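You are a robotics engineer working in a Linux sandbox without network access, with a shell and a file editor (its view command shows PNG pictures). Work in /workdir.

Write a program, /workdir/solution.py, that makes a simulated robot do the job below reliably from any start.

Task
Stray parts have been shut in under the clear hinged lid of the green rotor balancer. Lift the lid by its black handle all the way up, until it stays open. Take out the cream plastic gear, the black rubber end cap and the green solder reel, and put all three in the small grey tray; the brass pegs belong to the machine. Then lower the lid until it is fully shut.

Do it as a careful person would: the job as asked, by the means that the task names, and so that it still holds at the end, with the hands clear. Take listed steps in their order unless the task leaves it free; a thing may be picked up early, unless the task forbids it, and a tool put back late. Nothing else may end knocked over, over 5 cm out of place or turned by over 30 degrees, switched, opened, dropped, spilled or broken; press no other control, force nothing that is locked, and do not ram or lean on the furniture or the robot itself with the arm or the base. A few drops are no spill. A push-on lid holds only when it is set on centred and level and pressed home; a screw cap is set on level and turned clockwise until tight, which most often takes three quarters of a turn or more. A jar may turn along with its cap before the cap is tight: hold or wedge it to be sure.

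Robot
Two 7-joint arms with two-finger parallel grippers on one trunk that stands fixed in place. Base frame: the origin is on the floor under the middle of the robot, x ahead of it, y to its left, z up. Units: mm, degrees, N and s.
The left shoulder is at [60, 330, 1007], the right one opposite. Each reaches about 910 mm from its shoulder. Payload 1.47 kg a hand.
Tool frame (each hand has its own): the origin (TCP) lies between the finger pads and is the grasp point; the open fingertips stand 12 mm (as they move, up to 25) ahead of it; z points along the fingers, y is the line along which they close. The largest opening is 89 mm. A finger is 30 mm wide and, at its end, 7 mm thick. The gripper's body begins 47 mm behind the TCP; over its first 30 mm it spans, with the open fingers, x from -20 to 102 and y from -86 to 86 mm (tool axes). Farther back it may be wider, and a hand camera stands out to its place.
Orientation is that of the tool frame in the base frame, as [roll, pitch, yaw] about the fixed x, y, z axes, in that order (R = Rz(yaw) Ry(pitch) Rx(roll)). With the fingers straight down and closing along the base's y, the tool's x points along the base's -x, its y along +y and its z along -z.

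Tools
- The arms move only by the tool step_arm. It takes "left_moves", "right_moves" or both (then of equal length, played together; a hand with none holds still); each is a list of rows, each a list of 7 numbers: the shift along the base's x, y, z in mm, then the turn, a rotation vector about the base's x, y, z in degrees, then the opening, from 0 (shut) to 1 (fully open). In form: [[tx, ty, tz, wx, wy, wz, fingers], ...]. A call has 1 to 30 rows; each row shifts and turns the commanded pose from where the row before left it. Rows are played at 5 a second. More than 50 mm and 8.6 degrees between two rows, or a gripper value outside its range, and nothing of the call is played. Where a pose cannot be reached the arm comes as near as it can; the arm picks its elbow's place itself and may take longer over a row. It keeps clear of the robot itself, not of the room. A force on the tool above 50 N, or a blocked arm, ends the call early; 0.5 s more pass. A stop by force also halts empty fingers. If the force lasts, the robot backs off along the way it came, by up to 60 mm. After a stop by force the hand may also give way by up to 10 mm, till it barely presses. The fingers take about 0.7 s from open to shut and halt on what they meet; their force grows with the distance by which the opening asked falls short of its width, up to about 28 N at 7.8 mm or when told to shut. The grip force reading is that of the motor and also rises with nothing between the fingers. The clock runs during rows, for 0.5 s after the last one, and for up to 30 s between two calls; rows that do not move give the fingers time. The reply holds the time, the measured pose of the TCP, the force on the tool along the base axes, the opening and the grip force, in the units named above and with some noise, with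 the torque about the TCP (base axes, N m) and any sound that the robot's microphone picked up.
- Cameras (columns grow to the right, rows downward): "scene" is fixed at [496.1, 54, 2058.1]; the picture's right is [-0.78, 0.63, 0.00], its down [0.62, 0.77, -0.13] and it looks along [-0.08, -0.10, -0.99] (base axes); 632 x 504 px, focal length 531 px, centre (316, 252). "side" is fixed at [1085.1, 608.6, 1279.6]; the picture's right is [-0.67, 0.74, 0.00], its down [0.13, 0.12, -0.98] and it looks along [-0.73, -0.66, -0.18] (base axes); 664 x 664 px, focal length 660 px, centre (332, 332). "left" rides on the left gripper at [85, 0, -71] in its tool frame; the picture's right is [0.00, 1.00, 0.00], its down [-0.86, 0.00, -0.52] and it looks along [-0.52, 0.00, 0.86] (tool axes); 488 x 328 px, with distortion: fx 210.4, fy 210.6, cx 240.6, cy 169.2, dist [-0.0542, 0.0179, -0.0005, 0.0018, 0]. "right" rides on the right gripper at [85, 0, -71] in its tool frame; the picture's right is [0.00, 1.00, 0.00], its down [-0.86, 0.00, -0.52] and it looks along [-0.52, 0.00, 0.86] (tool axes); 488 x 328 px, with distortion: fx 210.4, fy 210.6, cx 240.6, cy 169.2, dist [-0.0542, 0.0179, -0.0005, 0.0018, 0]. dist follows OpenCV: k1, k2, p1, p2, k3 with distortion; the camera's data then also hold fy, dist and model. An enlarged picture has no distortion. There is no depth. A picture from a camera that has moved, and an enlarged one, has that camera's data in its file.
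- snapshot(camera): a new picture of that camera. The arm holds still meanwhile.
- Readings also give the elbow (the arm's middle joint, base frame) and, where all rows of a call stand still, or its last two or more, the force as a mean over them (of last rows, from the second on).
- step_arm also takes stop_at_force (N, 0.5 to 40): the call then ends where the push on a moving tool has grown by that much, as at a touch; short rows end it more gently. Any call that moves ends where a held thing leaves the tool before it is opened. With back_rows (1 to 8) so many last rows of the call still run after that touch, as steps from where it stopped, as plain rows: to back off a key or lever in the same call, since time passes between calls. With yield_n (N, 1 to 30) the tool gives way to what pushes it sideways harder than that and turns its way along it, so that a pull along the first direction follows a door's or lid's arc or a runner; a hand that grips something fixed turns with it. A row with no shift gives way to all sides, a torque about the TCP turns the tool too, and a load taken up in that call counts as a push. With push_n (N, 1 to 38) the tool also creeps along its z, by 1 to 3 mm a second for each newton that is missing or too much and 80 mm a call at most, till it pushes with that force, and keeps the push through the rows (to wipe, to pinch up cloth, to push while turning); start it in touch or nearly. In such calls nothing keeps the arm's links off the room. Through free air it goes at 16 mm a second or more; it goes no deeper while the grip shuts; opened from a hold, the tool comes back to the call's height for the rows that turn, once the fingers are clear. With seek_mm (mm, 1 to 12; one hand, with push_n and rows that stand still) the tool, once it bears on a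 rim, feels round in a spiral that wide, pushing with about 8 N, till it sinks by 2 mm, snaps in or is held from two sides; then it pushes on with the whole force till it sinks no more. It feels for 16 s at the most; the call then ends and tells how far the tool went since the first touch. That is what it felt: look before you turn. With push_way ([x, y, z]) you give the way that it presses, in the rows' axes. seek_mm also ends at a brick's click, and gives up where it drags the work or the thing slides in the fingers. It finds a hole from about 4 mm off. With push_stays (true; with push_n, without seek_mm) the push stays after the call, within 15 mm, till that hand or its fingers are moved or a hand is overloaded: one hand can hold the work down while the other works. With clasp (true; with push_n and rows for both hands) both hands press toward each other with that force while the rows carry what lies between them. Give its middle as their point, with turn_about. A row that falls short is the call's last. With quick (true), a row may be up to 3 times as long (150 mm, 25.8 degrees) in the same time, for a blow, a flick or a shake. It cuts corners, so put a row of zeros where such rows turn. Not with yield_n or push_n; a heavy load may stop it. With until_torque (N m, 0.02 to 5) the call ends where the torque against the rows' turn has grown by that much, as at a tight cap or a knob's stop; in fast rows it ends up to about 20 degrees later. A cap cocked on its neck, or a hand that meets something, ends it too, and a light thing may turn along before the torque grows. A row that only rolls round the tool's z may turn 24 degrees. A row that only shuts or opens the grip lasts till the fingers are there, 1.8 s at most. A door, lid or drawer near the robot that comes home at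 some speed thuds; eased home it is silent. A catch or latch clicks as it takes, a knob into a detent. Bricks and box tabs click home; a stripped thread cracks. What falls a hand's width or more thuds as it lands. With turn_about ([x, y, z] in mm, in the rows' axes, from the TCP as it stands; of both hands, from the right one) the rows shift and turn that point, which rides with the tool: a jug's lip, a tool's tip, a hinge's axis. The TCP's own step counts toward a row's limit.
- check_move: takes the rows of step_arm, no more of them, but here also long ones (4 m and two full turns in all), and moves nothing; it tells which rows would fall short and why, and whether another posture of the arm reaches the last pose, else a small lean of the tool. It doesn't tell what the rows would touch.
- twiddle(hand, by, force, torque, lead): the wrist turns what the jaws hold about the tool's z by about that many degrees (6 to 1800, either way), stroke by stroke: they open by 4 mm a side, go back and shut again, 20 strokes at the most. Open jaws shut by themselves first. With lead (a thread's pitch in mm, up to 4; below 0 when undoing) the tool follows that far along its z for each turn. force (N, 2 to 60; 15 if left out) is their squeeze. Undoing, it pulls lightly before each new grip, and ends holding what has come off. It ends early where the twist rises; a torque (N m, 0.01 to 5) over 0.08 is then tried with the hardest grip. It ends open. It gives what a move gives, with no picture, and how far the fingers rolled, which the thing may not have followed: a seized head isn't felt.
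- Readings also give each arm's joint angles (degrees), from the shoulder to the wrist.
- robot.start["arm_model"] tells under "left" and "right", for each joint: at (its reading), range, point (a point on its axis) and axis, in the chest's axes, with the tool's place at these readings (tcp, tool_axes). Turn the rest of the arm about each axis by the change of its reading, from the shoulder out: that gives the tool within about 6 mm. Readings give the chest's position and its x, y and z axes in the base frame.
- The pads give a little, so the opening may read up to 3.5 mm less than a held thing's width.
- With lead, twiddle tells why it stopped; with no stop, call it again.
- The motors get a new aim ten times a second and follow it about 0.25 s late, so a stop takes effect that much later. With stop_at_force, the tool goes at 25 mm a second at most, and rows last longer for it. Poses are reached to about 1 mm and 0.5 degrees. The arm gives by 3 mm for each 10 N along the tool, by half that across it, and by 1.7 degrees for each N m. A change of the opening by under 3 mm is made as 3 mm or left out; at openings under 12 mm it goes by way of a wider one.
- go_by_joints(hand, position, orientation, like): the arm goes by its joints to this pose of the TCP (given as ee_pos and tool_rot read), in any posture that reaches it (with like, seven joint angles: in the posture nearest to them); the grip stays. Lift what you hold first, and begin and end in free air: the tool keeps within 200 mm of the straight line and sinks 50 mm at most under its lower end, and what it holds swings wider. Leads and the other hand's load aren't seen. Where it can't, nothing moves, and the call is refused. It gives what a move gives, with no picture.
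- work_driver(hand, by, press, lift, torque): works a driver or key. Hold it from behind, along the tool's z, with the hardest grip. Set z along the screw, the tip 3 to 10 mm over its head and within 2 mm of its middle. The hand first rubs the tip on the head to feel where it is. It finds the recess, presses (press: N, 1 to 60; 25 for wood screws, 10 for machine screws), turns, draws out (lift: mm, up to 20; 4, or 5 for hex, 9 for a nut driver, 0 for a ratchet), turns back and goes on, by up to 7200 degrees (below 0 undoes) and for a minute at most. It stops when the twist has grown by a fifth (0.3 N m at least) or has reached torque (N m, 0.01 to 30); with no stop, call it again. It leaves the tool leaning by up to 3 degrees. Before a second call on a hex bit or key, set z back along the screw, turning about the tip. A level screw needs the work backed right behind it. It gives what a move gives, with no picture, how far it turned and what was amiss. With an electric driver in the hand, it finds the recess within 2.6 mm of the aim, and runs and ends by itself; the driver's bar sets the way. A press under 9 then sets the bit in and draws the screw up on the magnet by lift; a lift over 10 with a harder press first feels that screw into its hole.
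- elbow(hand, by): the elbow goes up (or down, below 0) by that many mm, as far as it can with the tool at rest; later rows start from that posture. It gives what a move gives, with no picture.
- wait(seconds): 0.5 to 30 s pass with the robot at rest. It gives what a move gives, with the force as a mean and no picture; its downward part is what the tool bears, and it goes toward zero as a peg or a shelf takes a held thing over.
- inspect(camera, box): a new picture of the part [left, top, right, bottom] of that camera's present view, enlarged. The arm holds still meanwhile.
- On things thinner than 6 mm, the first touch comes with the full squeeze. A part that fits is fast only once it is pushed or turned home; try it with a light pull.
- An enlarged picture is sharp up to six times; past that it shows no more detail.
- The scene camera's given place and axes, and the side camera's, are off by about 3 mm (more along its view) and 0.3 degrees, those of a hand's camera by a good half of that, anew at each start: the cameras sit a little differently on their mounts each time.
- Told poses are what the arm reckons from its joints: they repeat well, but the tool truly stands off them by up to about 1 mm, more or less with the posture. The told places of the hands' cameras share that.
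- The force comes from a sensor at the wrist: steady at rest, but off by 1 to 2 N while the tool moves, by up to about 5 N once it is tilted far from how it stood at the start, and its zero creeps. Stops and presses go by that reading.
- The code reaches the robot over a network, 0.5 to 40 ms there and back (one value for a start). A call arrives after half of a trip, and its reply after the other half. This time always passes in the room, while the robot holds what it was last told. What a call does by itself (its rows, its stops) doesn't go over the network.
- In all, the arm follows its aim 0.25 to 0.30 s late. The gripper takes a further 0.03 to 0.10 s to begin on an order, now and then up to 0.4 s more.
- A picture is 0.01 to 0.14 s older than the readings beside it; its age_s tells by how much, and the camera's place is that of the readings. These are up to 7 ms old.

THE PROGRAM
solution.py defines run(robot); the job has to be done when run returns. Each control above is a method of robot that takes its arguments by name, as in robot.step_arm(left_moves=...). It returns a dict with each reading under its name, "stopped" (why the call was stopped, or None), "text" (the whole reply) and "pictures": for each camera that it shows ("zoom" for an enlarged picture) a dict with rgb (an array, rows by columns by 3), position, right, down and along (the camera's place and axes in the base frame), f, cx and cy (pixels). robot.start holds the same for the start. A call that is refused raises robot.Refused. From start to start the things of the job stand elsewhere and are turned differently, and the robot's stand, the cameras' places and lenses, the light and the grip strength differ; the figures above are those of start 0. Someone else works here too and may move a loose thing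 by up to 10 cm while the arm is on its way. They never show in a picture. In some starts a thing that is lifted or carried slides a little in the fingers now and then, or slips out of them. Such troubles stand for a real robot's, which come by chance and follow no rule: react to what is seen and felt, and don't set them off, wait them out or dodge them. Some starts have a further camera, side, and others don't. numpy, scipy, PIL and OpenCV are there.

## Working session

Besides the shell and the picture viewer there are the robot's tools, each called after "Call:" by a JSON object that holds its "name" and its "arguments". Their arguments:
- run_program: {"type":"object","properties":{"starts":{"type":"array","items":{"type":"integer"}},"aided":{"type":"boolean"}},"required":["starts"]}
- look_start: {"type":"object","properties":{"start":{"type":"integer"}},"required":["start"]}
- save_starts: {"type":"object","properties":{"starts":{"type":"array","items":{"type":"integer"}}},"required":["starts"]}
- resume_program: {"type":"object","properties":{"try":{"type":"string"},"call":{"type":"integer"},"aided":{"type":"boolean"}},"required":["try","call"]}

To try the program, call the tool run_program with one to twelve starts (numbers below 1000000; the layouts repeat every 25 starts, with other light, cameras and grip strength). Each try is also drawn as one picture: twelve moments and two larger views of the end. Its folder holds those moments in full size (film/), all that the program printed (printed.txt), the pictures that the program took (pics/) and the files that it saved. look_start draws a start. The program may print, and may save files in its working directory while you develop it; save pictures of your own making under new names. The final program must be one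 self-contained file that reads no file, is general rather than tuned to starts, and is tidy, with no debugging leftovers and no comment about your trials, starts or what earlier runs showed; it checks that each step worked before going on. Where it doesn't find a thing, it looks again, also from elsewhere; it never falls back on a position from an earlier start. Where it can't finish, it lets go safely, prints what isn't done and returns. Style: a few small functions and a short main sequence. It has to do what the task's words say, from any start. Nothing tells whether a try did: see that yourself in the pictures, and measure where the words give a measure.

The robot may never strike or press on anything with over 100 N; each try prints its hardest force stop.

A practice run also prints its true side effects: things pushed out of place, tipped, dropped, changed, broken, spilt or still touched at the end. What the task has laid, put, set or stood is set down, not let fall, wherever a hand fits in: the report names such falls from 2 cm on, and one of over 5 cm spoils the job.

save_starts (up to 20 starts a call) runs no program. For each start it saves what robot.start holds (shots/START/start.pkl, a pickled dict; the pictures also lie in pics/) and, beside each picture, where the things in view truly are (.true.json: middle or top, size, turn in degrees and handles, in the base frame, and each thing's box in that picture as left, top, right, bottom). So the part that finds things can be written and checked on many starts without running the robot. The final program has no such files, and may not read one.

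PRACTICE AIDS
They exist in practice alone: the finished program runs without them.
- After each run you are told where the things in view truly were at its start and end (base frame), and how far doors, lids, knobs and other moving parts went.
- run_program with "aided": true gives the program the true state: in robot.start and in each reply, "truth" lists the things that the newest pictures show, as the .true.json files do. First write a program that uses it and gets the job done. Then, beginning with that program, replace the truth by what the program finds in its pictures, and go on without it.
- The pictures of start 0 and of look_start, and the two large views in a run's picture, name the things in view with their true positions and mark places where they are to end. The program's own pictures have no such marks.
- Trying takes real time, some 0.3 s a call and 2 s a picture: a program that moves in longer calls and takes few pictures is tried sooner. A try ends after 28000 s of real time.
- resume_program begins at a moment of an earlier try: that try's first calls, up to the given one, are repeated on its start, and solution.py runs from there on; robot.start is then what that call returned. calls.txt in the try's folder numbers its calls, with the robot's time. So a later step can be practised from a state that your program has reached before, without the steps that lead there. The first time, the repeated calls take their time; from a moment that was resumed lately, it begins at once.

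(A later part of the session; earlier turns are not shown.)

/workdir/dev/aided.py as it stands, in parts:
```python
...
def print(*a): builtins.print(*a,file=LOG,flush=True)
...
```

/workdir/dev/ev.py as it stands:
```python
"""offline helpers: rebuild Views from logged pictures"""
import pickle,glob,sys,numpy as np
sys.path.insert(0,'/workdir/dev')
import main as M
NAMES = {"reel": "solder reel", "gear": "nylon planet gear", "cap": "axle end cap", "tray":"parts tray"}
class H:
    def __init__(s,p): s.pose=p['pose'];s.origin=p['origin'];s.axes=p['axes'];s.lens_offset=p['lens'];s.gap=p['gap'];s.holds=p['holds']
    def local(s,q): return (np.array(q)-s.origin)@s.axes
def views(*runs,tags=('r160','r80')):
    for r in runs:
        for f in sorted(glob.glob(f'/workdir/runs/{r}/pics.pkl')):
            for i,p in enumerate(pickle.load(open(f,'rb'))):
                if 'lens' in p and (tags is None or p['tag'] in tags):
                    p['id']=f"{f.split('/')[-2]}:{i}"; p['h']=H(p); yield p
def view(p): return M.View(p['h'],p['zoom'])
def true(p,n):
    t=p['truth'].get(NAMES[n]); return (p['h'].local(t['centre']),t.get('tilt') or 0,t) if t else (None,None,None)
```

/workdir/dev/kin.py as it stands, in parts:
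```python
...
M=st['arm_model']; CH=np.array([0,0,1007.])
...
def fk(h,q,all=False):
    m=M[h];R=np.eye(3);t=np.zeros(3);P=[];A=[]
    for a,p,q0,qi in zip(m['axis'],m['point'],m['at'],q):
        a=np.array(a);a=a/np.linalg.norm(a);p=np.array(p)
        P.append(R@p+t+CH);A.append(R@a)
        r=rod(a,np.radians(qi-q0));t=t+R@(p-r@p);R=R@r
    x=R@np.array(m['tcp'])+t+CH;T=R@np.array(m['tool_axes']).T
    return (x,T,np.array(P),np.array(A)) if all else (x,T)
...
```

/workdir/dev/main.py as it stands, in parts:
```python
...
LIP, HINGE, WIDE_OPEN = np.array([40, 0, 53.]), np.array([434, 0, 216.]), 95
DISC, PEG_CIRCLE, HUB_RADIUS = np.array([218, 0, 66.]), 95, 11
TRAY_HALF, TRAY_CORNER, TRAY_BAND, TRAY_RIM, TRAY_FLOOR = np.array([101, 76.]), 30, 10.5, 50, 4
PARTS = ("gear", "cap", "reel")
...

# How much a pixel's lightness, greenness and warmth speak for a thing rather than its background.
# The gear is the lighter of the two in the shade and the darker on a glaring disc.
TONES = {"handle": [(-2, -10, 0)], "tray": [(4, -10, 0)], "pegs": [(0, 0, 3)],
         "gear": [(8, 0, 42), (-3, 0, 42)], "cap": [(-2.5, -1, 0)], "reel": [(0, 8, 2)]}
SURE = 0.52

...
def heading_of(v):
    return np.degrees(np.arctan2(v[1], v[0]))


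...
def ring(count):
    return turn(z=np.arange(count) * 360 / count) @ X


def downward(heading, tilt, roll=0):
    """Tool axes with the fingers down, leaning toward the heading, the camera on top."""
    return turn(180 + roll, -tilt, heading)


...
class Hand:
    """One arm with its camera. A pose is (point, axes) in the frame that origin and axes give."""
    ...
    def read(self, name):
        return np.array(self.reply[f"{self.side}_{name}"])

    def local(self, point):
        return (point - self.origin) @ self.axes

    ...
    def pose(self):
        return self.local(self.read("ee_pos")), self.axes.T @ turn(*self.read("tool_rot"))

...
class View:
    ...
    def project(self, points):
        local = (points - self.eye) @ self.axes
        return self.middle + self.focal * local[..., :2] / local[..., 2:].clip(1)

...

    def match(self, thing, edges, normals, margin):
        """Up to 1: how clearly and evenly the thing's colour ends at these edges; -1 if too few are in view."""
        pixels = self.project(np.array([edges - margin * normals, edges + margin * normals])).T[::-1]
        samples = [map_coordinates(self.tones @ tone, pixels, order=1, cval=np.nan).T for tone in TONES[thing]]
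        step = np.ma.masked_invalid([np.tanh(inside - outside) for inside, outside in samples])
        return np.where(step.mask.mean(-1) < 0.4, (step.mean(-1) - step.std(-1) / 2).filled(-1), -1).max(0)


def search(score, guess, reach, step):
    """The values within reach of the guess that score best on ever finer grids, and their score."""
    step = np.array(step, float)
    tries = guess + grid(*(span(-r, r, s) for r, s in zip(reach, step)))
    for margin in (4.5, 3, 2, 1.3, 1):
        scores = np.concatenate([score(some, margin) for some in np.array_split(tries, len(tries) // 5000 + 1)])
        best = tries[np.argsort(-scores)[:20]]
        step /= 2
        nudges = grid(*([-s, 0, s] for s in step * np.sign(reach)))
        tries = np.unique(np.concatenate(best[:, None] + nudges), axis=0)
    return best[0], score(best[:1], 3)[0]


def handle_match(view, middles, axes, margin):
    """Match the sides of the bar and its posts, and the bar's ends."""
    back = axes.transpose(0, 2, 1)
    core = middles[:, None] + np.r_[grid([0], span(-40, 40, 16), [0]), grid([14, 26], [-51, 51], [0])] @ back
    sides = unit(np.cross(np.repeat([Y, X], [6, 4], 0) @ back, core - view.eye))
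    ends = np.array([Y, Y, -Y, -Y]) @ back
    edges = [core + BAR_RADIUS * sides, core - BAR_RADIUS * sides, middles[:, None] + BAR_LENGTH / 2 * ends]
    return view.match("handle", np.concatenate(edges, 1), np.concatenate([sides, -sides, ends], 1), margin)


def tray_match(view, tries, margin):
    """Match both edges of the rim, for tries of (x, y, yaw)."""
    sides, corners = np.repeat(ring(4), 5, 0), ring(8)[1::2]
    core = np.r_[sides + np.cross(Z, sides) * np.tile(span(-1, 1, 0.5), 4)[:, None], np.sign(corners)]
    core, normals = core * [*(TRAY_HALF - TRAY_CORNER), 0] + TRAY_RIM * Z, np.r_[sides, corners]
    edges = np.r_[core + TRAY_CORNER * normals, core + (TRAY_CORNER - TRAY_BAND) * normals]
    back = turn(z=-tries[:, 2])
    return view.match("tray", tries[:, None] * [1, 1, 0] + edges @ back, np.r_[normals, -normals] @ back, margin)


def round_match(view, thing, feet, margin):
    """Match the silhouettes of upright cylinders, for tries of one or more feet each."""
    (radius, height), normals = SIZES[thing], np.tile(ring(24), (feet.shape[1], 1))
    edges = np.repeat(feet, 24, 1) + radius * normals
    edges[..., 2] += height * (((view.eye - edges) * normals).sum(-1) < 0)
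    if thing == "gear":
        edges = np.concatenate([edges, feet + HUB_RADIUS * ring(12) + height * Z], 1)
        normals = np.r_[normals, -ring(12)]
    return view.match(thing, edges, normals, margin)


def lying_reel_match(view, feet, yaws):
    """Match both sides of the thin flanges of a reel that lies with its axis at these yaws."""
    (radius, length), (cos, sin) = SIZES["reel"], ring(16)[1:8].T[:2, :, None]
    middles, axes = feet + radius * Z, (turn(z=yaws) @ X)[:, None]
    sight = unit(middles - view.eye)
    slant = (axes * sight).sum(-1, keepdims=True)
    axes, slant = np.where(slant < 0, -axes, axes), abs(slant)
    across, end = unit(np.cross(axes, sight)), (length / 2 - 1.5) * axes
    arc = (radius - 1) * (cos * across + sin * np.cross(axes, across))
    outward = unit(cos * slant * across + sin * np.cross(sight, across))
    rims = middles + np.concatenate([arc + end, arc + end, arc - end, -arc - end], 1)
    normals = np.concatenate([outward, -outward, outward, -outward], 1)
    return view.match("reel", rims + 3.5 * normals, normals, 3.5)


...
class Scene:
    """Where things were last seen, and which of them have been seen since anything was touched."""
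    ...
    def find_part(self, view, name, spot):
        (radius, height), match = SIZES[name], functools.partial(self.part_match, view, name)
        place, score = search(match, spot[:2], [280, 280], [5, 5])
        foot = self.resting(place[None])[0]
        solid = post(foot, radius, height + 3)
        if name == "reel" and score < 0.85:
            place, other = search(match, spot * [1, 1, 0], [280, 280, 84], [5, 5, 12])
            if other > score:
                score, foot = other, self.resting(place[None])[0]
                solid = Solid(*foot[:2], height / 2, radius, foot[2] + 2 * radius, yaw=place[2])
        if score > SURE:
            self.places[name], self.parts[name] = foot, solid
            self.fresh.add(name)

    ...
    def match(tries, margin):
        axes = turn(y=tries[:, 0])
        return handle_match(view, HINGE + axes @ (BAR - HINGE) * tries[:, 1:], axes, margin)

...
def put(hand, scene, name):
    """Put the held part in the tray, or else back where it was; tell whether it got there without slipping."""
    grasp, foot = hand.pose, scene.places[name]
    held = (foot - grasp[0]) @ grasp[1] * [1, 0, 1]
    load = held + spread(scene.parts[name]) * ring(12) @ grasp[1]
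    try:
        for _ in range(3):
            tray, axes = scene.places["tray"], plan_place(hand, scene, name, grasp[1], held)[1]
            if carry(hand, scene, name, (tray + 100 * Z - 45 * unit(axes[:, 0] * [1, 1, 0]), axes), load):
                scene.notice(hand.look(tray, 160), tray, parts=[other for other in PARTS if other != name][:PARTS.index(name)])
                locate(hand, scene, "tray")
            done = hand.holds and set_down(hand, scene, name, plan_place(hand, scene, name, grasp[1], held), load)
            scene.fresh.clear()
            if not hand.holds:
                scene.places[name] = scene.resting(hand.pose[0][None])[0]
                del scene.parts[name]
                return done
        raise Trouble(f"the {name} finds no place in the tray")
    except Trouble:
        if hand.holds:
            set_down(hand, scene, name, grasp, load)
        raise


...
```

View /workdir/dev/m1.png

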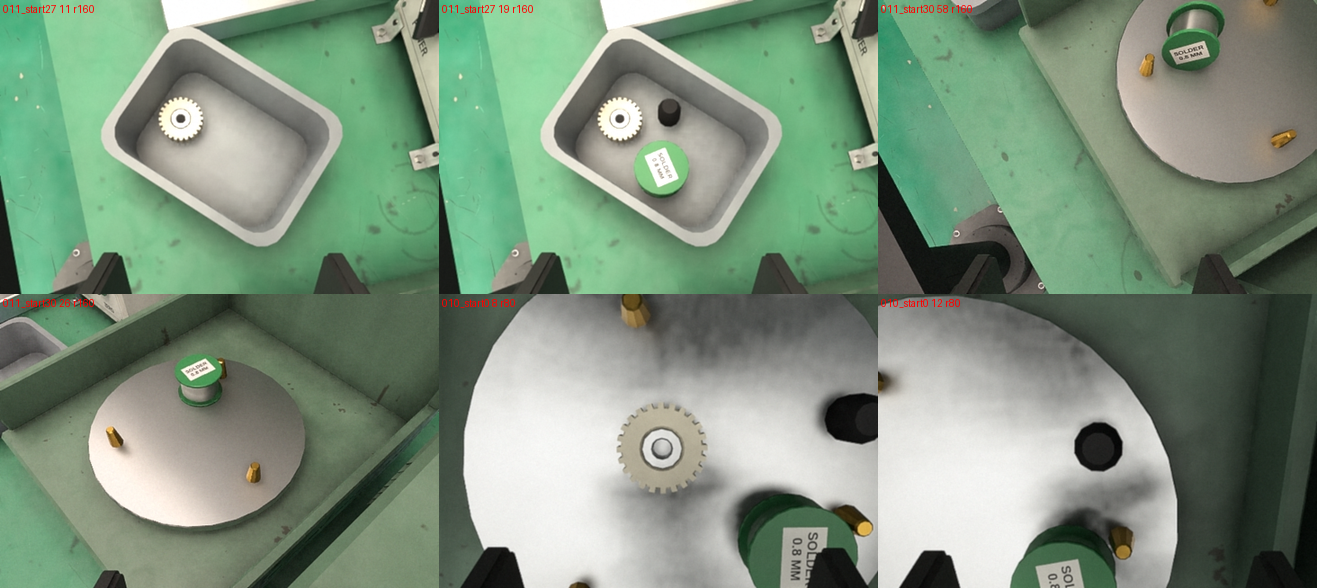

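```bash
cd /workdir && cat > dev/ed.py <<'E'
"""tiny patch helper for dev/main.py"""
P='/workdir/dev/main.py'
s=open(P).read()
def rep(a,b):
    global s
    assert s.count(a)==1,(s.count(a),a)
    s=s.replace(a,b)
def between(a,b,new):
    global s
    i=s.index(a); j=s.index(b,i) if b else len(s)
    s=s[:i]+new+s[j:]
def save():
    compile(s,P,'exec'); open(P,'w').write(s)
E
python - <<'E'
import sys; sys.path.insert(0,'/workdir/dev')
from ed import *
between('# How much a pixel','SURE =','''# How much a pixel's lightness, greenness and warmth speak for a thing rather than its background.
TONES = {"handle": (-2, -10, 0), "tray": (4, -10, 0), "pegs": (0, 0, 3), "cap": (-2.5, -1, 0), "reel": (0, 8, 2)}
# The gear's tone and the radius at which it ends inward: in the shade, on a glaring disc, and glaring itself.
GEAR_LOOKS = [((8, 0, 42), 11), ((-3, 0, 42), 11), ((6, 0, 0), 5)]
''')
rep('DISC, PEG_CIRCLE, HUB_RADIUS = np.array([218, 0, 66.]), 95, 11','DISC, PEG_CIRCLE = np.array([218, 0, 66.]), 95')
between('    def match(self, thing','def search','''    def match(self, tone, edges, normals, margin):
        """Up to 1: how clearly and evenly the tone ends at these edges; -1 if too few of them are in view."""
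        pixels = self.project(np.array([edges - margin * normals, edges + margin * normals]))
        inside, outside = map_coordinates(self.tones @ tone, pixels.T[::-1], order=1, cval=np.nan).T
        step = np.ma.masked_invalid(np.tanh(inside - outside))
        return np.where(step.mask.mean(-1) < 0.4, (step.mean(-1) - step.std(-1) / 2).filled(-1), -1)


''')
rep('view.match("handle",','view.match(TONES["handle"],')
rep('''    return view.match("tray", tries[:, None] * [1, 1, 0] + edges @ back, np.r_[normals, -normals] @ back, margin)''',
'''    edges = tries[:, None] * [1, 1, 0] + edges @ back
    return view.match(TONES["tray"], edges, np.r_[normals, -normals] @ back, margin)''')
rep('view.match("reel",','view.match(TONES["reel"],')
between('    if thing == "gear":','def lying_reel','''    if thing != "gear":
        return view.match(TONES[thing], edges, normals, margin)
    return np.max([view.match(tone, np.concatenate([edges, feet + hole * ring(12) + height * Z], 1),
                              np.r_[normals, -ring(12)], margin) for tone, hole in GEAR_LOOKS], 0)


''')
rep('if name == "reel" and score < 0.85:','if name == "reel" and score < 0.95:')
save()
E
sed -i 's/if p\[.holds.\] and c is not None.*/&\n        if c is not None and c[2]<-100: c=None; t=0/' dev/test_scores.py
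OMP_NUM_THREADS=1 python dev/test_scores.py gear,reel 1 '01[01]_*'
```

```text
gear upright hits 130 score pct [0.67 0.77 0.96 1.  ] err [1.8 3.8 5.1] false top [0.5, 0.51, 0.51, 0.53] time 0.15
     011_start30:26 tilt 0 inview False [0.49] err 336.4 at [ 31. 300.   8.]
     011_start30:29 tilt 0 inview True [0.4] err 353.2 at [ 31. 300.   8.]
     011_start30:74 tilt 0 inview False [0.51] err 263.4 at [ 31. 300.   8.]
     011_start30:83 tilt 0 inview False [0.5] err 276.0 at [ 31. 300.   8.]
     011_start30:85 tilt 0 inview True [0.37] err 294.3 at [ 31. 300.   8.]
     011_start30:105 tilt 0 inview False [0.53] err 210.9 at [ 31. 300.   8.]
     011_start35:15 tilt 0 inview False [0.51] err 337.4 at [ 75. 390.   9.]
reel upright hits 71 score pct [0.63 0.72 0.97 0.99] err [1.7 3.  3.2] false top [0.41, 0.41, 0.5, 0.52] time 0.41
     010_start0:8 tilt 0 inview False [0.4, 0.5] err 11.4 at [197. -62.  80.]
     010_start0:12 tilt 0 inview False [0.09, 0.52] err 17.5 at [197. -62.  80.]
reel lying hits 53 score pct [0.72 0.8  0.84 0.85] err [1.  2.6 3.8] false top [0.23, 0.23, 0.29, 0.34] time 0.8
```

```bash
cd /workdir && python - <<'E'
import sys; sys.path.insert(0,'/workdir/dev')
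from ed import *
rep('SURE = 0.52','SURE, SURE_OF_PART = 0.5, 0.57')
rep('''        if score > SURE:
            self.places[name], self.parts[name]''','''        if score > SURE_OF_PART:
            self.places[name], self.parts[name]''')
rep('parts=[other for other in PARTS if other != name][:PARTS.index(name)])','PARTS[:PARTS.index(name)])')
save()
E
cat > dev/spy.py <<'E'


# ======== development logging ========
import pickle, builtins
np.set_printoptions(precision=1, suppress=True, linewidth=220)
TRUE, PICS, LOG, RNG = {}, [], open('log.txt', 'w'), np.random.default_rng()
NAMES = {"reel": "solder reel", "gear": "nylon planet gear", "cap": "axle end cap", "tray": "parts tray"}
def say(*a): builtins.print(*a, file=LOG, flush=True)
def note(reply):
    for t in reply.get('truth', []): TRUE[t['name']] = t
class Spy:
    def __init__(s, robot): s.r = robot; s.start = robot.start; s.Refused = robot.Refused; s.n = 0; s.drop = None
    def __getattr__(s, n):
        def f(**k):
            if n == 'step_arm' and s.drop is not None:
                rows = k['right_moves']
                if s.drop < len(rows):
                    rows = [list(r) for r in rows[:s.drop + 2]]
                    for r in rows[s.drop:]: r[6] = (HAND[0].gap + 7) / 89
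                    s.drop = None; r = s.r.step_arm(right_moves=rows); txt = r['text']
                    r = s.r.step_arm(right_moves=[[0] * 7] * 4); s.n += 2; note(r); r['stopped'] = 'dropped'
                    say('   DROP', s.n, 'at', HAND[0].local(np.array(r['right_ee_pos'])), [l for l in (txt + '\n' + r['text']).split('\n') if l.startswith('heard')]); return r
                s.drop -= len(rows)
            r = getattr(s.r, n)(**k); note(r); s.n += 1
            if n == 'inspect': s.zoom = r['pictures']['zoom']
            extra = [l[:150] for l in r['text'].split('\n') if not l.startswith(('t:', 'left_', 'right_', 'chest', 'right joints', 'left joints')) and 'as much as was asked' not in l]
            if n in ('step_arm', 'wait') and extra: say('   !', s.n, extra)
            return r
        return f
def state(hand):
    return f"#{hand.robot.n} t {hand.reply['t']} p {hand.pose[0].round()} gap {hand.gap} q {hand.read('joint angles').round().astype(int).tolist()}"
def true(hand, n):
    t = TRUE.get(NAMES[n]); return (hand.local(np.array(t['centre'])).round(), t.get('tilt')) if t else (np.full(3, np.nan), None)
HAND, DROPS = [], {}
def wrap(name):
    f = globals()[name]
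    def g(hand, *a, **k):
        part = ([x for x in a if isinstance(x, str)] + [None])[0]
        if name == 'put' and DROPS.get(part, 0) < DROP.get(part, 0): DROPS[part] = DROPS.get(part, 0) + 1; hand.robot.drop = int(RNG.integers(1, max(5, min(30, np.linalg.norm((a[0].places['tray'] - hand.pose[0])[:2]) / 10))))
        try: r = f(hand, *a, **k)
        except Trouble as e: say(name, 'TROUBLE', e, state(hand)); raise
        if name == 'put': hand.robot.drop = None
        args = [getattr(x, '__name__', x) if not isinstance(x, float) else round(float(x), 1) for x in a if isinstance(x, (str, int, float)) or callable(x)]
        res = round(float(r), 1) if isinstance(r, float) else r
        if name == 'find_machine' and TRUE: res = f"origin err {hand.origin - (np.array(TRUE['rotor balancer guard']['pivot']) - HINGE)} yaw {heading_of(hand.axes[:, 0]):.2f} lens {hand.lens_offset}"
        if name in ('pick', 'put'): res = f"{res} true {true(hand, part)} hdg {heading_of(hand.pose[1][:, 0]):.0f}"
        if name in ('swing', 'lid_angle'): res = f"{res} lid {TRUE.get('rotor balancer guard', {}).get('now')} F {hand.read('wrist_force')}"
        say(name, args, '->', res, state(hand)); return r
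    globals()[name] = g
for n in 'find_machine swing lid_angle pick touch_down put'.split(): wrap(n)
_look, _notice, _search, SC = Hand.look, Scene.notice, search, []
def search(*a):
    r = _search(*a); SC.append(round(float(r[1]), 2)); return r
def look(hand, target, radius):
    HAND[:] = [hand]
    if SC: say('   scores', SC); SC.clear()
    v = _look(hand, target, radius)
    PICS.append(dict(tag=f'r{radius}', zoom=hand.robot.zoom, truth=dict(TRUE), pose=hand.pose, origin=hand.origin, axes=hand.axes, lens=hand.lens_offset, gap=hand.gap, holds=hand.holds, target=np.array(target)))
    return v
def notice(scene, view, spot, *a):
    old = dict(scene.places); _notice(scene, view, spot, *a); hand = HAND[0]
    say(f'   pic {len(PICS) - 1} #{hand.robot.n} at', spot.round(), SC, *[f"{n} {scene.places[n].round()} err {np.linalg.norm((scene.places[n] - true(hand, n)[0])[:2]):.0f}" for n in ('tray', *PARTS) if scene.places[n] is not old[n]]); SC.clear()
Hand.look, Scene.notice = look, notice
_run = run
def run(robot):
    note(robot.start)
    try: _run(Spy(robot))
    finally: say('   scores', SC); pickle.dump(PICS, open('pics.pkl', 'wb'))
E
cat > dev/mk.sh <<'E'
#!/bin/sh
# usage: mk.sh "dict of practice drops"
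cd /workdir; cat dev/main.py dev/spy.py > solution.py; echo "DROP = ${1:-dict()}" >> solution.py
E
chmod +x dev/mk.sh; dev/mk.sh
```

```text
(no output)
```

Call:
{"name": "run_program", "arguments": {"starts": [33,30], "aided": true}}

```text
start 33: the program ran to its end; ended at 1210 s after 617 calls; force stops 4, the hardest at 75 N; side effects: count tray was pushed out of place; gear was dropped, not set down; reel was dropped, not set down; nylon planet gear was let fall 6 cm into its place; axle end cap was let fall 4 cm into its place; solder reel was let fall 9 cm into its place; picture: runs/012_start33/film.png
truly, at the start (base frame, mm): rotor balancer guard middle [680.0, -130.0, 983.0], turned to -0.0 degrees (shut 0.0, open 95.0); nylon planet gear middle [692.0, -41.0, 872.0], turned 13.0 degrees; parts tray middle [535.0, 223.0, 825.0], turned 163.0 degrees; axle end cap middle [738.0, -219.0, 878.0], turned 110.0 degrees; solder reel middle [744.0, -139.0, 881.0], turned -69.0 degrees; rotor balancer power switch middle [578.0, -379.0, 870.0], turned to -0.0 degrees (shut 0.0, open 90.0)
truly, at the end (base frame, mm): rotor balancer guard middle [680.0, -130.0, 983.0], turned to -0.0 degrees (shut 0.0, open 95.0); nylon planet gear middle [660.0, 74.0, 806.0], turned 7.0 degrees; parts tray middle [575.0, 167.0, 825.0], turned 157.0 degrees; axle end cap middle [624.0, 93.0, 816.0], turned 140.0 degrees; solder reel middle [695.0, 96.0, 822.0], turned -94.0 degrees; rotor balancer power switch middle [578.0, -379.0, 870.0], turned to -0.0 degrees (shut 0.0, open 90.0); rotor balancer spindle middle [710.0, -130.0, 860.0], turned to 0.5 degrees (shut 0.0, open 360.0); rotor balancer start button middle [583.0, -455.0, 870.0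], slid to -0.0 (shut 0.0, open 4.0); rotor bench rules drawer middle [573.0, -211.0, 686.0], slid to 0.0 (shut 0.0, open 332.0)
truly, parts that move: rotor balancer guard turns from 0 (shut) to 95 (open) degrees: -0 at the start, -0 to 94.5 on the way, -0 at the end; rotor balancer power switch turns from 0 (shut) to 90 (open) degrees: -0 at the start, -0 to -0 on the way, -0 at the end; rotor balancer spindle turns from 0 (shut) to 360 (open) degrees: 0 at the start, 0 to 0.5 on the way, 0.5 at the end; rotor balancer start button slides from 0 (shut) to 4 (open) mm: -0 at the start, -0 to -0 on the way, -0 at the end; rotor bench rules drawer slides from 0 (shut) to 332 (open) mm: 0 at the start, 0 to 0 on the way, 0 at the end; rotor balancer stop button slides from 0 (shut) to 4 (open) mm: -0 at the start, -0 to -0 on the way, -0 at the end; gauss meter zero button slides from 0 (shut) to 4 (open) mm: -0 at the start, -0 to -0 on the way, -0 at the end; gauss meter power switch turns from 0 (shut) to 90 (open) degrees: -0 at the start, -0 to -0 on the way, -0 at the end
Not done: the gear is not in the tray: the gear can't be taken hold of
Not done: the cap is not in the tray: the cap finds no place in the tray
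Not done: the reel is not in the tray: the reel can't be taken hold of

start 30: the program ran to its end; ended at 788 s after 458 calls; force stops 1, the hardest at 71 N; side effects: cap was dropped, not set down; axle end cap was let fall 9 cm into its place; picture: runs/012_start30/film.png
truly, at the start (base frame, mm): rotor balancer guard middle [630.0, -30.0, 983.0], turned to -0.0 degrees (shut 0.0, open 95.0); nylon planet gear middle [575.0, -29.0, 872.0], turned -42.0 degrees; parts tray middle [526.0, 277.0, 825.0], turned -175.0 degrees; axle end cap middle [665.0, -68.0, 878.0], turned -151.0 degrees; solder reel middle [703.0, 14.0, 881.0], turned -8.0 degrees; rotor balancer power switch middle [528.0, -279.0, 870.0], turned to -0.0 degrees (shut 0.0, open 90.0); rotor balancer start button middle [533.0, -355.0, 870.0], slid to -0.0 (shut 0.0, open 4.0); rotor balancer stop button middle [533.0, -426.0, 870.0], slid to -0.0 (shut 0.0, open 4.0)
truly, at the end (base frame, mm): rotor balancer guard middle [630.0, -30.0, 983.0], turned to -0.0 degrees (shut 0.0, open 95.0); nylon planet gear middle [574.0, -26.0, 872.0], turned -32.0 degrees; parts tray middle [526.0, 277.0, 825.0], turned -175.0 degrees; axle end cap middle [604.0, 180.0, 813.0], turned 115.0 degrees; solder reel middle [635.0, 22.0, 881.0], turned -4.0 degrees; rotor balancer power switch middle [528.0, -279.0, 870.0], turned to -0.0 degrees (shut 0.0, open 90.0); rotor balancer spindle middle [660.0, -30.0, 860.0], turned to 0.0 degrees (shut 0.0, open 360.0); rotor balancer start button middle [533.0, -355.0, 870.0], slid to -0.0 (shut 0.0, open 4.0); rotor bench rules drawer middle [523.0, -111.0, 686.0], slid to 0.0 (shut 0.0, open 332.0)
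truly, parts that move: rotor balancer guard turns from 0 (shut) to 95 (open) degrees: -0 at the start, -0 to 95 on the way, -0 at the end; rotor balancer power switch turns from 0 (shut) to 90 (open) degrees: -0 at the start, -0 to -0 on the way, -0 at the end; rotor balancer start button slides from 0 (shut) to 4 (open) mm: -0 at the start, -0 to -0 on the way, -0 at the end; rotor balancer stop button slides from 0 (shut) to 4 (open) mm: -0 at the start, -0 to -0 on the way, -0 at the end; rotor balancer spindle turns from 0 (shut) to 360 (open) degrees: 0 at the start, -0.1 to 0.1 on the way, 0 at the end; rotor bench rules drawer slides from 0 (shut) to 332 (open) mm: 0 at the start, 0 to 0 on the way, 0 at the end; gauss meter zero button slides from 0 (shut) to 4 (open) mm: -0 at the start, -0 to -0 on the way, -0 at the end; gauss meter power switch turns from 0 (shut) to 90 (open) degrees: -0 at the start, -0 to -0 on the way, -0 at the end
Not done: the gear is not in the tray: the gear finds no place in the tray
Not done: the cap is not in the tray: the cap finds no place in the tray
Not done: the reel is not in the tray: the reel finds no place in the tray
```

```bash
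cd /workdir && sed -n 5,50p runs/012_start33/log.txt | cut -c1-240
```

```text
find_machine [] -> origin err [ 1.1 -0.9  1.9] yaw 0.28 lens [-0.4  0.7 -0.1] #16 t 19.3 p [-105.   -2.  208.] gap 88.9 q [51, -41, -8, 158, -57, 42, -10]
swing ['bar_grip', 0, 86.8, 2] -> 86.8 lid 87.2 F [-6.1 -1.8 -9.1] #31 t 46.6 p [284. -24. 645.] gap 11.5 q [27, 28, -20, 46, -16, 29, -66]
swing ['bar_grip', 86.8, 86.8, 0.2] -> 86.8 lid 87.2 F [-6.1 -1.8 -9.1] #31 t 46.6 p [284. -24. 645.] gap 11.5 q [27, 28, -20, 46, -16, 29, -66]
   scores [0.79]
lid_angle [86.8] -> 86.7 lid 87.2 F [-0.8 -1.1 -1.1] #36 t 51.1 p [200. -22. 659.] gap 88.9 q [41, 7, -25, 72, -35, 26, -52]
swing ['bar_push', 85.7, 93.5, 1] -> 93.5 lid 91.5 F [-8.6 -1.5  2.1] #41 t 61.0 p [310. -40. 664.] gap 0.0 q [17, 34, -11, 40, 13, 17, -97]
swing ['bar_push', 93.5, 94.9, 0.2] -> 94.9 lid 92.9 F [-8.5 -1.4  2.4] #42 t 63.5 p [321. -40. 666.] gap 0.0 q [16, 41, -10, 30, 13, 18, -96]
   scores [0.88]
lid_angle [94.9] -> 90.9 lid 91.5 F [-0.7 -1.  -0.8] #46 t 66.6 p [225. -22. 671.] gap 88.9 q [48, 18, -42, 57, -8, 33, -70]
swing ['bar_push', 89.9, 93.5, 1] -> 93.5 lid 93.1 F [-4.5 -1.4 -0.7] #51 t 75.5 p [313. -39. 659.] gap 0.0 q [21, 35, -18, 40, 23, 17, -102]
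swing ['bar_push', 93.5, 94.9, 0.2] -> 94.9 lid 94.5 F [-6.4 -1.9 -1.5] #52 t 78.0 p [324. -39. 661.] gap 0.0 q [18, 42, -18, 28, 22, 19, -99]
   scores [0.85]
lid_angle [94.9] -> 94.1 lid 94.5 F [-0.7 -1.3 -0.7] #56 t 80.9 p [225. -22. 672.] gap 88.9 q [55, 20, -53, 57, 1, 32, -74]
   scores [0.84]
   pic 8 #60 at [218.   0.  66.] [0.09, 0.8, 1.0, 0.99, 0.99] gear [200.  88.  66.] err 2 cap [245. -90.  66.] err 2 reel [252. -10.  66.] err 2
   pic 9 #63 at [ 80 330   0] [0.89, -1.0, 0.18, 0.35, 0.07, 0.1] tray [ 45. 352.   0.] err 2
   pic 10 #66 at [200.  88.  66.] [0.12, -1.0, 1.0, 0.3, 0.06, 0.26] gear [201.  88.  66.] err 2
touch_down [35] -> -6.6 #70 t 108.2 p [197.  87.  88.] gap 62.6 q [167, -47, -129, 86, -48, 48, 27]
pick ['gear'] -> True true (array([199.,  88.,  70.]), 0) hdg 24 #72 t 110.7 p [197.  87.  93.] gap 46.9 q [167, -46, -128, 86, -48, 48, 26]
   ! 73 ['right hand out of reach, approached as far as the arm can: row 22 (row 22: joint 1 at its end (1 is at the shoulder); short by 9.0 mm and 0.0 degrees)']
   ! 74 ['right hand out of reach, approached as far as the arm can: row 1 (row 1: joint 1 at its end (1 is at the shoulder); short by 9.0 mm and 1.0 degrees)']
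   pic 11 #76 at [ 45. 352.   0.] [-1.0, -1.0]
   pic 12 #79 at [ 45. 352.   0.] [0.9, -1.0, 0.29, 0.26, 0.22, 0.33] tray [ 45. 352.   0.] err 2
   ! 80 ['right hand out of reach, approached as far as the arm can: row 12 (row 12: joint 1 at its end (1 is at the shoulder); short by 8.0 mm and 4.0 degrees)']
   ! 81 ['right hand out of reach, approached as far as the arm can: row 1 (row 1: joint 1 at its end (1 is at the shoulder); short by 5.0 mm and 3.0 degrees)']
touch_down [60] -> 41.9 #85 t 150.1 p [139. 243.  73.] gap 46.9 q [175, -82, -88, 80, -105, 80, 75]
   ! 86 ['right hand out of reach, approached as far as the arm can: row 1 (row 1: joint 1 at its end (1 is at the shoulder); short by 11.0 mm and 1.0 degrees)']
   ! 87 ['right hand out of reach, approached as far as the arm can: row 2 (row 2: joint 1 at its end (1 is at the shoulder); short by 6.0 mm and 0.0 degrees)']
   pic 13 #89 at [ 45. 352.   0.] [-1.0, -1.0]
   pic 14 #92 at [ 45. 352.   0.] [0.89, -1.0, 0.23, 0.29, 0.22, 0.34] tray [ 45. 352.   0.] err 2
   ! 93 ['right hand out of reach, approached as far as the arm can: row 12 (row 12: joint 1 at its end (1 is at the shoulder); short by 8.0 mm and 4.0 degrees)']
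   ! 94 ['right hand out of reach, approached as far as the arm can: row 1 (row 1: joint 1 at its end (1 is at the shoulder); short by 5.0 mm and 3.0 degrees)']
touch_down [60] -> 42.7 #99 t 187.0 p [142. 241.  74.] gap 46.5 q [176, -79, -91, 79, -101, 78, 76]
   ! 100 ['right hand out of reach, approached as far as the arm can: row 1 (row 1: joint 1 at its end (1 is at the shoulder); short by 12.0 mm and 1.0 degrees)']
   ! 101 ['right hand out of reach, approached as far as the arm can: row 1 (row 1: joint 1 at its end (1 is at the shoulder); short by 11.0 mm and 0.0 degrees)']
   pic 15 #103 at [ 45. 352.   0.] [0.0, -1.0]
   pic 16 #106 at [ 45. 352.   0.] [0.89, -1.0, 0.43, 0.31, 0.18, 0.33] tray [ 45. 352.   0.] err 2
   ! 107 ['right hand out of reach, approached as far as the arm can: row 12 (row 12: joint 1 at its end (1 is at the shoulder); short by 10.0 mm and 5.0 degrees']
   ! 108 ['right hand out of reach, approached as far as the arm can: row 1 (row 1: joint 1 at its end (1 is at the shoulder); short by 5.0 mm and 3.0 degrees)']
touch_down [60] -> 41.0 #112 t 221.6 p [136. 243.  72.] gap 46.5 q [176, -82, -88, 80, -105, 81, 76]
   ! 113 ['right hand out of reach, approached as far as the arm can: row 1 (row 1: joint 1 at its end (1 is at the shoulder); short by 12.0 mm and 1.0 degrees)']
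   ! 114 ['right hand out of reach, approached as far as the arm can: row 2 (row 2: joint 1 at its end (1 is at the shoulder); short by 10.0 mm and 0.0 degrees)']
touch_down [35] -> -1.9 #116 t 226.4 p [146. 219.  91.] gap 46.5 q [172, -80, -87, 81, -101, 80, 69]
   ! 119 ['stops so far: 1, the hardest at 63 N', 'stopped in row 5 (right hand): the force on the tool passed its limit at 63 N (the readings are from after the stop); the commanded pose is now the me']
   ! 120 ['stops so far: 1, the hardest at 63 N']
   ! 121 ['stops so far: 2, the hardest at 63 N', 'stopped in row 3 (right hand): the force on the tool passed its limit at 56 N (the readings are from after the stop); the commanded pose is now the me']
```

```bash
cd /workdir && sed -n 14,50p runs/012_start30/log.txt | cut -c1-240; grep -n '!' runs/012_start30/log.txt | cut -c1-240 | tail -12
```

```text
   scores [0.83]
   pic 7 #50 at [218.   0.  66.] [0.01, 0.49, 1.0, 1.0, 0.8, 0.54] gear [133.  -0.  66.] err 1 cap [222. -39.  66.] err 0 reel [261.  42.  66.] err 1
   pic 8 #53 at [ 80 330   0] [0.87, -1.0, 0.22, -1.0, 0.15, 0.16] tray [ 84. 306.   0.] err 2
   pic 9 #56 at [133.  -0.  66.] [-0.03, -1.0, 1.0, 0.99, 0.06, 0.18] gear [132.   1.  66.] err 1 cap [221. -37.  66.] err 2
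touch_down [35] -> -5.9 #60 t 95.2 p [129.  -2.  89.] gap 62.9 q [160, -26, -128, 115, -32, 32, 11]
pick ['gear'] -> True true (array([131.,   1.,  70.]), 0) hdg 40 #62 t 97.8 p [128.  -2.  94.] gap 47.5 q [160, -26, -127, 115, -31, 32, 10]
   ! 63 ['right hand out of reach, approached as far as the arm can: row 22 (row 22: joint 1 at its end (1 is at the shoulder); short by 12.0 mm and 1.0 degrees']
   ! 64 ['right hand out of reach, approached as far as the arm can: row 1 (row 1: joint 1 at its end (1 is at the shoulder); short by 10.0 mm and 1.0 degrees)']
   pic 10 #66 at [ 84. 306.   0.] [0.52, -1.0] tray [ 88. 304.   0.] err 5
   ! 67 ['right hand out of reach, approached as far as the arm can: row 2 (row 2: joint 1 at its end (1 is at the shoulder); short by 9.0 mm and 1.0 degrees)']
   ! 68 ['right hand out of reach, approached as far as the arm can: row 1 (row 1: joint 1 at its end (1 is at the shoulder); short by 5.0 mm and 0.0 degrees)']
touch_down [60] -> 95.7 #70 t 110.5 p [ 77. 174. 128.] gap 47.3 q [175, -67, -91, 89, -84, 79, 62]
   ! 71 ['right hand out of reach, approached as far as the arm can: row 1 (row 1: joint 1 at its end (1 is at the shoulder); short by 10.0 mm and 1.0 degrees)']
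   ! 72 ['right hand out of reach, approached as far as the arm can: row 2 (row 2: joint 1 at its end (1 is at the shoulder); short by 11.0 mm and 1.0 degrees)']
   pic 11 #74 at [ 88. 304.   0.] [0.61, -1.0] tray [ 87. 304.   0.] err 4
   ! 75 ['right hand out of reach, approached as far as the arm can: row 2 (row 2: joint 1 at its end (1 is at the shoulder); short by 9.0 mm and 1.0 degrees)']
   ! 76 ['right hand out of reach, approached as far as the arm can: row 1 (row 1: joint 1 at its end (1 is at the shoulder); short by 5.0 mm and 0.0 degrees)']
touch_down [60] -> 95.4 #78 t 119.2 p [ 77. 173. 128.] gap 47.3 q [175, -66, -91, 89, -84, 79, 63]
   ! 79 ['right hand out of reach, approached as far as the arm can: row 1 (row 1: joint 1 at its end (1 is at the shoulder); short by 10.0 mm and 1.0 degrees)']
   ! 80 ['right hand out of reach, approached as far as the arm can: row 2 (row 2: joint 1 at its end (1 is at the shoulder); short by 11.0 mm and 1.0 degrees)']
   pic 12 #82 at [ 87. 304.   0.] [0.71, -1.0] tray [ 84. 303.   0.] err 3
   ! 83 ['right hand out of reach, approached as far as the arm can: row 2 (row 2: joint 1 at its end (1 is at the shoulder); short by 9.0 mm and 1.0 degrees)']
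   ! 84 ['right hand out of reach, approached as far as the arm can: row 1 (row 1: joint 1 at its end (1 is at the shoulder); short by 5.0 mm and 0.0 degrees)']
touch_down [60] -> 95.5 #86 t 128.1 p [ 77. 174. 128.] gap 47.3 q [175, -66, -92, 90, -84, 78, 64]
   ! 87 ['right hand out of reach, approached as far as the arm can: row 1 (row 1: joint 1 at its end (1 is at the shoulder); short by 11.0 mm and 1.0 degrees)']
touch_down [35] -> -0.8 #91 t 139.9 p [129.  -2.  93.] gap 47.3 q [142, -71, -87, 110, -83, 70, 34]
put TROUBLE the gear finds no place in the tray #95 t 145.3 p [ 98. -20. 174.] gap 88.8 q [136, -67, -76, 112, -74, 76, 33]
   pic 13 #98 at [221. -37.  66.] [0.06, 0.46, 1.0, 1.0, 0.75, 0.59] gear [132.  -0.  66.] err 2 cap [222. -40.  66.] err 1 reel [261.  40.  66.] err 3
   pic 14 #101 at [ 84. 303.   0.] [0.83, -1.0, 0.3, 0.25, 0.14, 0.12] tray [ 85. 306.   0.] err 2
   pic 15 #104 at [222. -40.  66.] [-0.05, -1.0, -0.49, 1.0, -1.0, 0.23] cap [223. -39.  66.] err 1
touch_down [35] -> -5.0 #108 t 170.4 p [218. -40.  92.] gap 41.3 q [148, -71, -92, 94, -84, 71, 40]
pick ['cap'] -> True true (array([221., -37.,  76.]), 1) hdg 24 #110 t 173.1 p [219. -40.  96.] gap 18.0 q [148, -71, -92, 94, -83, 71, 39]
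   ! 111 ['right hand out of reach, approached as far as the arm can: row 22 (row 22: joint 1 at its end (1 is at the shoulder); short by 4.0 mm and 0.0 degrees)']
   ! 112 ['right hand out of reach, approached as far as the arm can: row 1 (row 1: joint 1 at its end (1 is at the shoulder); short by 9.0 mm and 0.0 degrees)']
   pic 16 #114 at [ 85. 306.   0.] [0.52, -1.0, 0.33] tray [ 84. 301.   0.] err 5
   ! 115 ['right hand out of reach, approached as far as the arm can: row 2 (row 2: joint 1 at its end (1 is at the shoulder); short by 10.0 mm and 1.0 degrees)']
   ! 116 ['right hand out of reach, approached as far as the arm can: row 2 (row 2: joint 1 at its end (1 is at the shoulder); short by 6.0 mm and 0.0 degrees)']
271:   ! 445 ['stops so far: 1, the hardest at 71 N']
272:   ! 446 ['stops so far: 1, the hardest at 71 N']
273:   ! 447 ['stops so far: 1, the hardest at 71 N']
274:   ! 448 ['stops so far: 1, the hardest at 71 N']
275:   ! 449 ['stops so far: 1, the hardest at 71 N']
276:   ! 450 ['stops so far: 1, the hardest at 71 N']
278:   ! 451 ['stops so far: 1, the hardest at 71 N']
279:   ! 452 ['stops so far: 1, the hardest at 71 N']
281:   ! 453 ['stops so far: 1, the hardest at 71 N']
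282:   ! 454 ['stops so far: 1, the hardest at 71 N']
283:   ! 455 ['stops so far: 1, the hardest at 71 N']
286:   ! 458 ['stops so far: 1, the hardest at 71 N']
```

```bash
cd /workdir && cat dev/kin.py | head -50; grep -E "swing|lid_angle" runs/012_start30/log.txt | head -6 | cut -c1-200; sed -n 70,78p runs/012_start33/calls.txt | cut -c1-200
```

```text
import numpy as np,pickle
from scipy.spatial.transform import Rotation as Rot
from scipy.optimize import least_squares
st=pickle.load(open('/workdir/shots/0/start.pkl','rb'))
M=st['arm_model']; CH=np.array([0,0,1007.])
def rod(a,t):
    K=np.array([[0,-a[2],a[1]],[a[2],0,-a[0]],[-a[1],a[0],0]]);return np.eye(3)+np.sin(t)*K+(1-np.cos(t))*K@K
def fk(h,q,all=False):
    m=M[h];R=np.eye(3);t=np.zeros(3);P=[];A=[]
    for a,p,q0,qi in zip(m['axis'],m['point'],m['at'],q):
        a=np.array(a);a=a/np.linalg.norm(a);p=np.array(p)
        P.append(R@p+t+CH);A.append(R@a)
        r=rod(a,np.radians(qi-q0));t=t+R@(p-r@p);R=R@r
    x=R@np.array(m['tcp'])+t+CH;T=R@np.array(m['tool_axes']).T
    return (x,T,np.array(P),np.array(A)) if all else (x,T)
def ik(h,x,T,q0,it=60,w=200):
    q=np.array(q0,float);lo,hi=np.array(M[h]['range']).T
    for _ in range(it):
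        p,R,P,A=fk(h,q,True)
        e=np.r_[x-p,w*Rot.from_matrix(T@R.T).as_rotvec()]
        if np.linalg.norm(e)<.05:break
        J=np.r_[np.cross(A,p-P).T,w*A.T]
        dq=J.T@np.linalg.solve(J@J.T+(15**2)*np.eye(6),e)
        dq*=min(1,.3/np.abs(dq).max())
        q=np.clip(q+np.degrees(dq),lo,hi)
    p,R=fk(h,q)
    return q,np.linalg.norm(x-p),np.degrees(Rot.from_matrix(T@R.T).magnitude())
swing ['bar_grip', 0, 87.2, 2] -> 87.2 lid 87.7 F [-5.6 -1.1 -7.3] #31 t 46.1 p [288. -23. 647.] gap 11.5 q [36, 28, -15, 42, -34, 39, -51]
swing ['bar_grip', 87.2, 87.2, 0.2] -> 87.2 lid 87.7 F [-5.6 -1.1 -7.3] #31 t 46.1 p [288. -23. 647.] gap 11.5 q [36, 28, -15, 42, -34, 39, -51]
lid_angle [87.2] -> 87.3 lid 87.7 F [-0.2 -0.2  0.4] #36 t 50.5 p [203. -22. 660.] gap 88.8 q [48, 8, -17, 67, -51, 39, -38]
swing ['bar_push', 86.3, 93.5, 1] -> 93.5 lid 92.9 F [-6.7 -0.1  0.5] #41 t 60.2 p [312. -39. 660.] gap 0.0 q [30, 26, -15, 53, -17, 13, -67]
swing ['bar_push', 93.5, 96.5, 0.2] -> 96.5 lid 95.0 F [-4.1  1.   5.4] #42 t 64.1 p [333. -40. 667.] gap 0.0 q [26, 35, -12, 39, -15, 14, -69]
lid_angle [95.0] -> 94.7 lid 95.0 F [ 0.  -0.5  0.3] #46 t 67.0 p [226. -22. 671.] gap 88.8 q [51, 17, -27, 54, -34, 42, -50]
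70 108.2 s wait
71 109.3 s step_arm
72 110.7 s step_arm
73 116.7 s step_arm
74 117.4 s step_arm
75 117.5 s snapshot
76 117.5 s inspect
77 122.0 s step_arm
78 122.0 s snapshot
```

```bash
cd /workdir && cat > /tmp/rest.py <<'E'
import sys; sys.path.insert(0,'/workdir/dev')
from main import *
import kin
np.set_printoptions(precision=0,suppress=True,linewidth=200)
x,T,P,A=kin.fk('right',M0:=kin.M['right']['at'],True); print('axis1',(A[0]*100),P[1])
def ik0(p,a,q0):
    from scipy.optimize import least_squares
    def r(q):
        x,T=kin.fk('right',q); return np.r_[x-p,200*Rotation.from_matrix(T@a.T).as_rotvec(),0.2*(q[2]-q0[2])]
    return least_squares(r,q0).x
for rest,ang in [((40,0,400),(30,35)),((70,0,360),(30,30)),((70,0,380),(30,50))]:
  print(rest,ang)
  for o in [(392,-180),(392,-30),(442,-130),(492,-130),(492,-180)]:
    p=np.array([*o,800.])+rest;a=downward(*ang)
    q=ik0(p,a,[40,-30,0,100,0,80,0]); dev=[]
    for q3,q1 in [(-120,150),(140,-110),(-70,100)]:
        w=ik0(p,a,[q1,q[1]*np.sign(np.cos(np.radians(q3))),q3,100,0,80,0])
        dev.append(max(np.linalg.norm(kin.fk('right',q+(w-q)*t)[0]-p) for t in np.linspace(0,1,21)))
    print('  ',o,q,np.array(dev))
E
python /tmp/rest.py
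```

```text
axis1 [  0.   0. 100.] [  60. -330. 1007.]
(40, 0, 400) (30, 35)
   (392, -180) [ 19. -38.  -0. 126.   8.  58. -13.] [309. 323.  63.]
   (392, -30) [ 41. -24.   0. 116.  -8.  53.  14.] [275. 226.  76.]
   (442, -130) [ 24. -26.  -0. 118.   4.  53.  -8.] [278. 248.  76.]
   (492, -130) [ 21. -17.  -0. 111.   6.  52. -11.] [230. 178.  85.]
   (492, -180) [ 14. -20.   0. 113.  11.  54. -20.] [242. 202.  83.]
(70, 0, 360) (30, 30)
   (392, -180) [ 18. -31.   0. 125.   7.  57. -15.] [278. 266.  73.]
   (392, -30) [ 38. -17.   0. 114.  -5.  53.  10.] [230. 166.  84.]
   (442, -130) [ 22. -19.  -0. 116.   5.  53.  -9.] [232. 180.  85.]
   (492, -130) [ 20. -10.   0. 107.   6.  53. -12.] [129. 101.  87.]
   (492, -180) [ 14. -12.  -0. 110.  10.  54. -20.] [187. 127.  89.]
(70, 0, 380) (30, 50)
   (392, -180) [ 18. -42.   0. 141.  17.  33. -23.] [366. 372.  68.]
   (392, -30) [ 38. -27.  -0. 131. -14.  27.  17.] [333. 266.  79.]
   (442, -130) [ 23. -28.  -0. 132.  12.  27. -16.] [334. 277.  82.]
   (492, -130) [ 21. -19.  -0. 125.  17.  26. -21.] [279. 202.  92.]
   (492, -180) [ 14. -22.   0. 126.  25.  29. -33.] [290. 227.  91.]
```

```bash
cd /workdir && cat > solution.py <<'E'
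import numpy as np
def show(tag,r):
    ex=[l[:140] for l in r['text'].split('\n') if not l.startswith(('t:', 'left_', 'right_', 'chest','right joints','left joints'))]
    print(tag,r['t'],np.round(r['right_joint angles']).astype(int).tolist(),np.round(r['right_ee_pos']).tolist(),'el',np.round(r['right_elbow']).tolist(),r['stopped'],ex); return r
def run(robot):
    r=show('start',robot.start)
    r=show('up',robot.elbow(hand='right',by=100))
    r=show('back',robot.step_arm(right_moves=[[-20,0,-15,0,0,0,1]]*8+[[0,0,0,0,0,0,1]]*2))
    r=show('up',robot.elbow(hand='right',by=100))
    r=show('down',robot.elbow(hand='right',by=-25))
    r=show('up',robot.elbow(hand='right',by=100))
    for q1,q3 in ((70,-55),(15,0),(160,-140),(15,0)):
        q=list(r['right_joint angles']); q[0],q[2]=q1,q3
        try: r=show('joints',robot.go_by_joints(hand='right',position=r['right_ee_pos'],orientation=r['right_tool_rot'],like=q))
        except robot.Refused as e: print('refused',e)
    r=show('far',robot.step_arm(right_moves=[[0,0,35,0,0,0,1]]*20+[[0,0,0,0,0,0,1]]*2))
    r=show('still',robot.step_arm(right_moves=[[0,0,0,0,0,0,1]]*2))
    r=show('down100',robot.step_arm(right_moves=[[0,0,-25,0,0,0,1]]*4+[[0,0,0,0,0,0,1]]*2))
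E
```

```text
(no output)
```

Call:
{"name": "resume_program", "arguments": {"try": "012_start33", "call": 56, "aided": true}}

```text
start 33: the program ran to its end; ended at 103 s after 12 calls; force stops 0; side effects: none; picture: runs/013_start33/film.png
truly, at the start (base frame, mm): rotor balancer guard middle [680.0, -130.0, 983.0], turned to -0.0 degrees (shut 0.0, open 95.0); nylon planet gear middle [692.0, -41.0, 872.0], turned 13.0 degrees; parts tray middle [535.0, 223.0, 825.0], turned 163.0 degrees; axle end cap middle [738.0, -219.0, 878.0], turned 110.0 degrees; solder reel middle [744.0, -139.0, 881.0], turned -69.0 degrees; rotor balancer power switch middle [578.0, -379.0, 870.0], turned to -0.0 degrees (shut 0.0, open 90.0)
truly, at the end (base frame, mm): rotor balancer guard middle [912.0, -130.0, 1264.0], turned to 94.5 degrees (shut 0.0, open 95.0); nylon planet gear middle [692.0, -41.0, 872.0], turned 13.0 degrees; parts tray middle [535.0, 223.0, 825.0], turned 163.0 degrees; axle end cap middle [738.0, -219.0, 878.0], turned 110.0 degrees; solder reel middle [744.0, -139.0, 881.0], turned -69.0 degrees
truly, parts that move: rotor balancer guard turns from 0 (shut) to 95 (open) degrees: -0 at the start, -0 to 94.5 on the way, 94.5 at the end; rotor balancer power switch turns from 0 (shut) to 90 (open) degrees: -0 at the start, -0 to -0 on the way, -0 at the end; rotor balancer spindle turns from 0 (shut) to 360 (open) degrees: 0 at the start, 0 to 0 on the way, 0 at the end; rotor balancer start button slides from 0 (shut) to 4 (open) mm: -0 at the start, -0 to -0 on the way, -0 at the end; rotor bench rules drawer slides from 0 (shut) to 332 (open) mm: 0 at the start, 0 to 0 on the way, 0 at the end; rotor balancer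 stop button slides from 0 (shut) to 4 (open) mm: -0 at the start, -0 to -0 on the way, -0 at the end
start 81.0 [55, 20, -53, 57, 1, 32, -74] [718.0, -152.0, 1473.0] el [171.0, -246.0, 1270.0] None ['1.73 times; it has an f, cx and cy of its own']
up 82.2 [36, 16, -25, 57, -19, 34, -64] [718.0, -152.0, 1474.0] el [175.0, -272.0, 1275.0] None ['right hand out of reach, approached as far as the arm can: row 1']
back 84.8 [43, -24, -14, 113, -71, 32, -21] [558.0, -152.0, 1353.0] el [13.0, -390.0, 1295.0] None []
up 85.7 [43, -25, -14, 113, -71, 32, -21] [558.0, -152.0, 1353.0] el [13.0, -390.0, 1295.0] None ['right hand out of reach, approached as far as the arm can: row 1']
down 87.0 [82, -34, -36, 112, -88, 51, -17] [558.0, -152.0, 1354.0] el [72.0, -459.0, 1275.0] None []
up 88.2 [60, -27, -25, 112, -79, 39, -19] [558.0, -152.0, 1353.0] el [34.0, -420.0, 1290.0] None ['right hand out of reach, approached as far as the arm can: row 1']
joints 89.0 [63, -28, -27, 112, -80, 41, -18] [558.0, -152.0, 1354.0] el [38.0, -426.0, 1288.0] None []
joints 90.5 [29, -24, -4, 114, -65, 27, -24] [558.0, -152.0, 1353.0] el [0.0, -368.0, 1296.0] None []
joints 94.2 [151, 34, -141, 119, 0, 12, -68] [558.0, -152.0, 1353.0] el [-39.0, -238.0, 1272.0] None []
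joints 98.1 [17, -24, 5, 115, -57, 23, -29] [557.0, -152.0, 1353.0] el [-10.0, -347.0, 1296.0] None []
far 100.5 [30, 16, 4, 23, -34, 69, -69] [559.0, -151.0, 1607.0] el [171.0, -263.0, 1275.0] None ['right hand out of reach, approached as far as the arm can: row 8 (row 8: the arm is stretched; short by 25.0 mm and 0.0 degrees)']
still 101.4 [30, 15, 4, 24, -34, 69, -69] [557.0, -153.0, 1609.0] el [170.0, -263.0, 1276.0] None []
down100 103.2 [23, -13, 3, 82, -38, 42, -52] [557.0, -153.0, 1508.0] el [44.0, -333.0, 1304.0] None []
```

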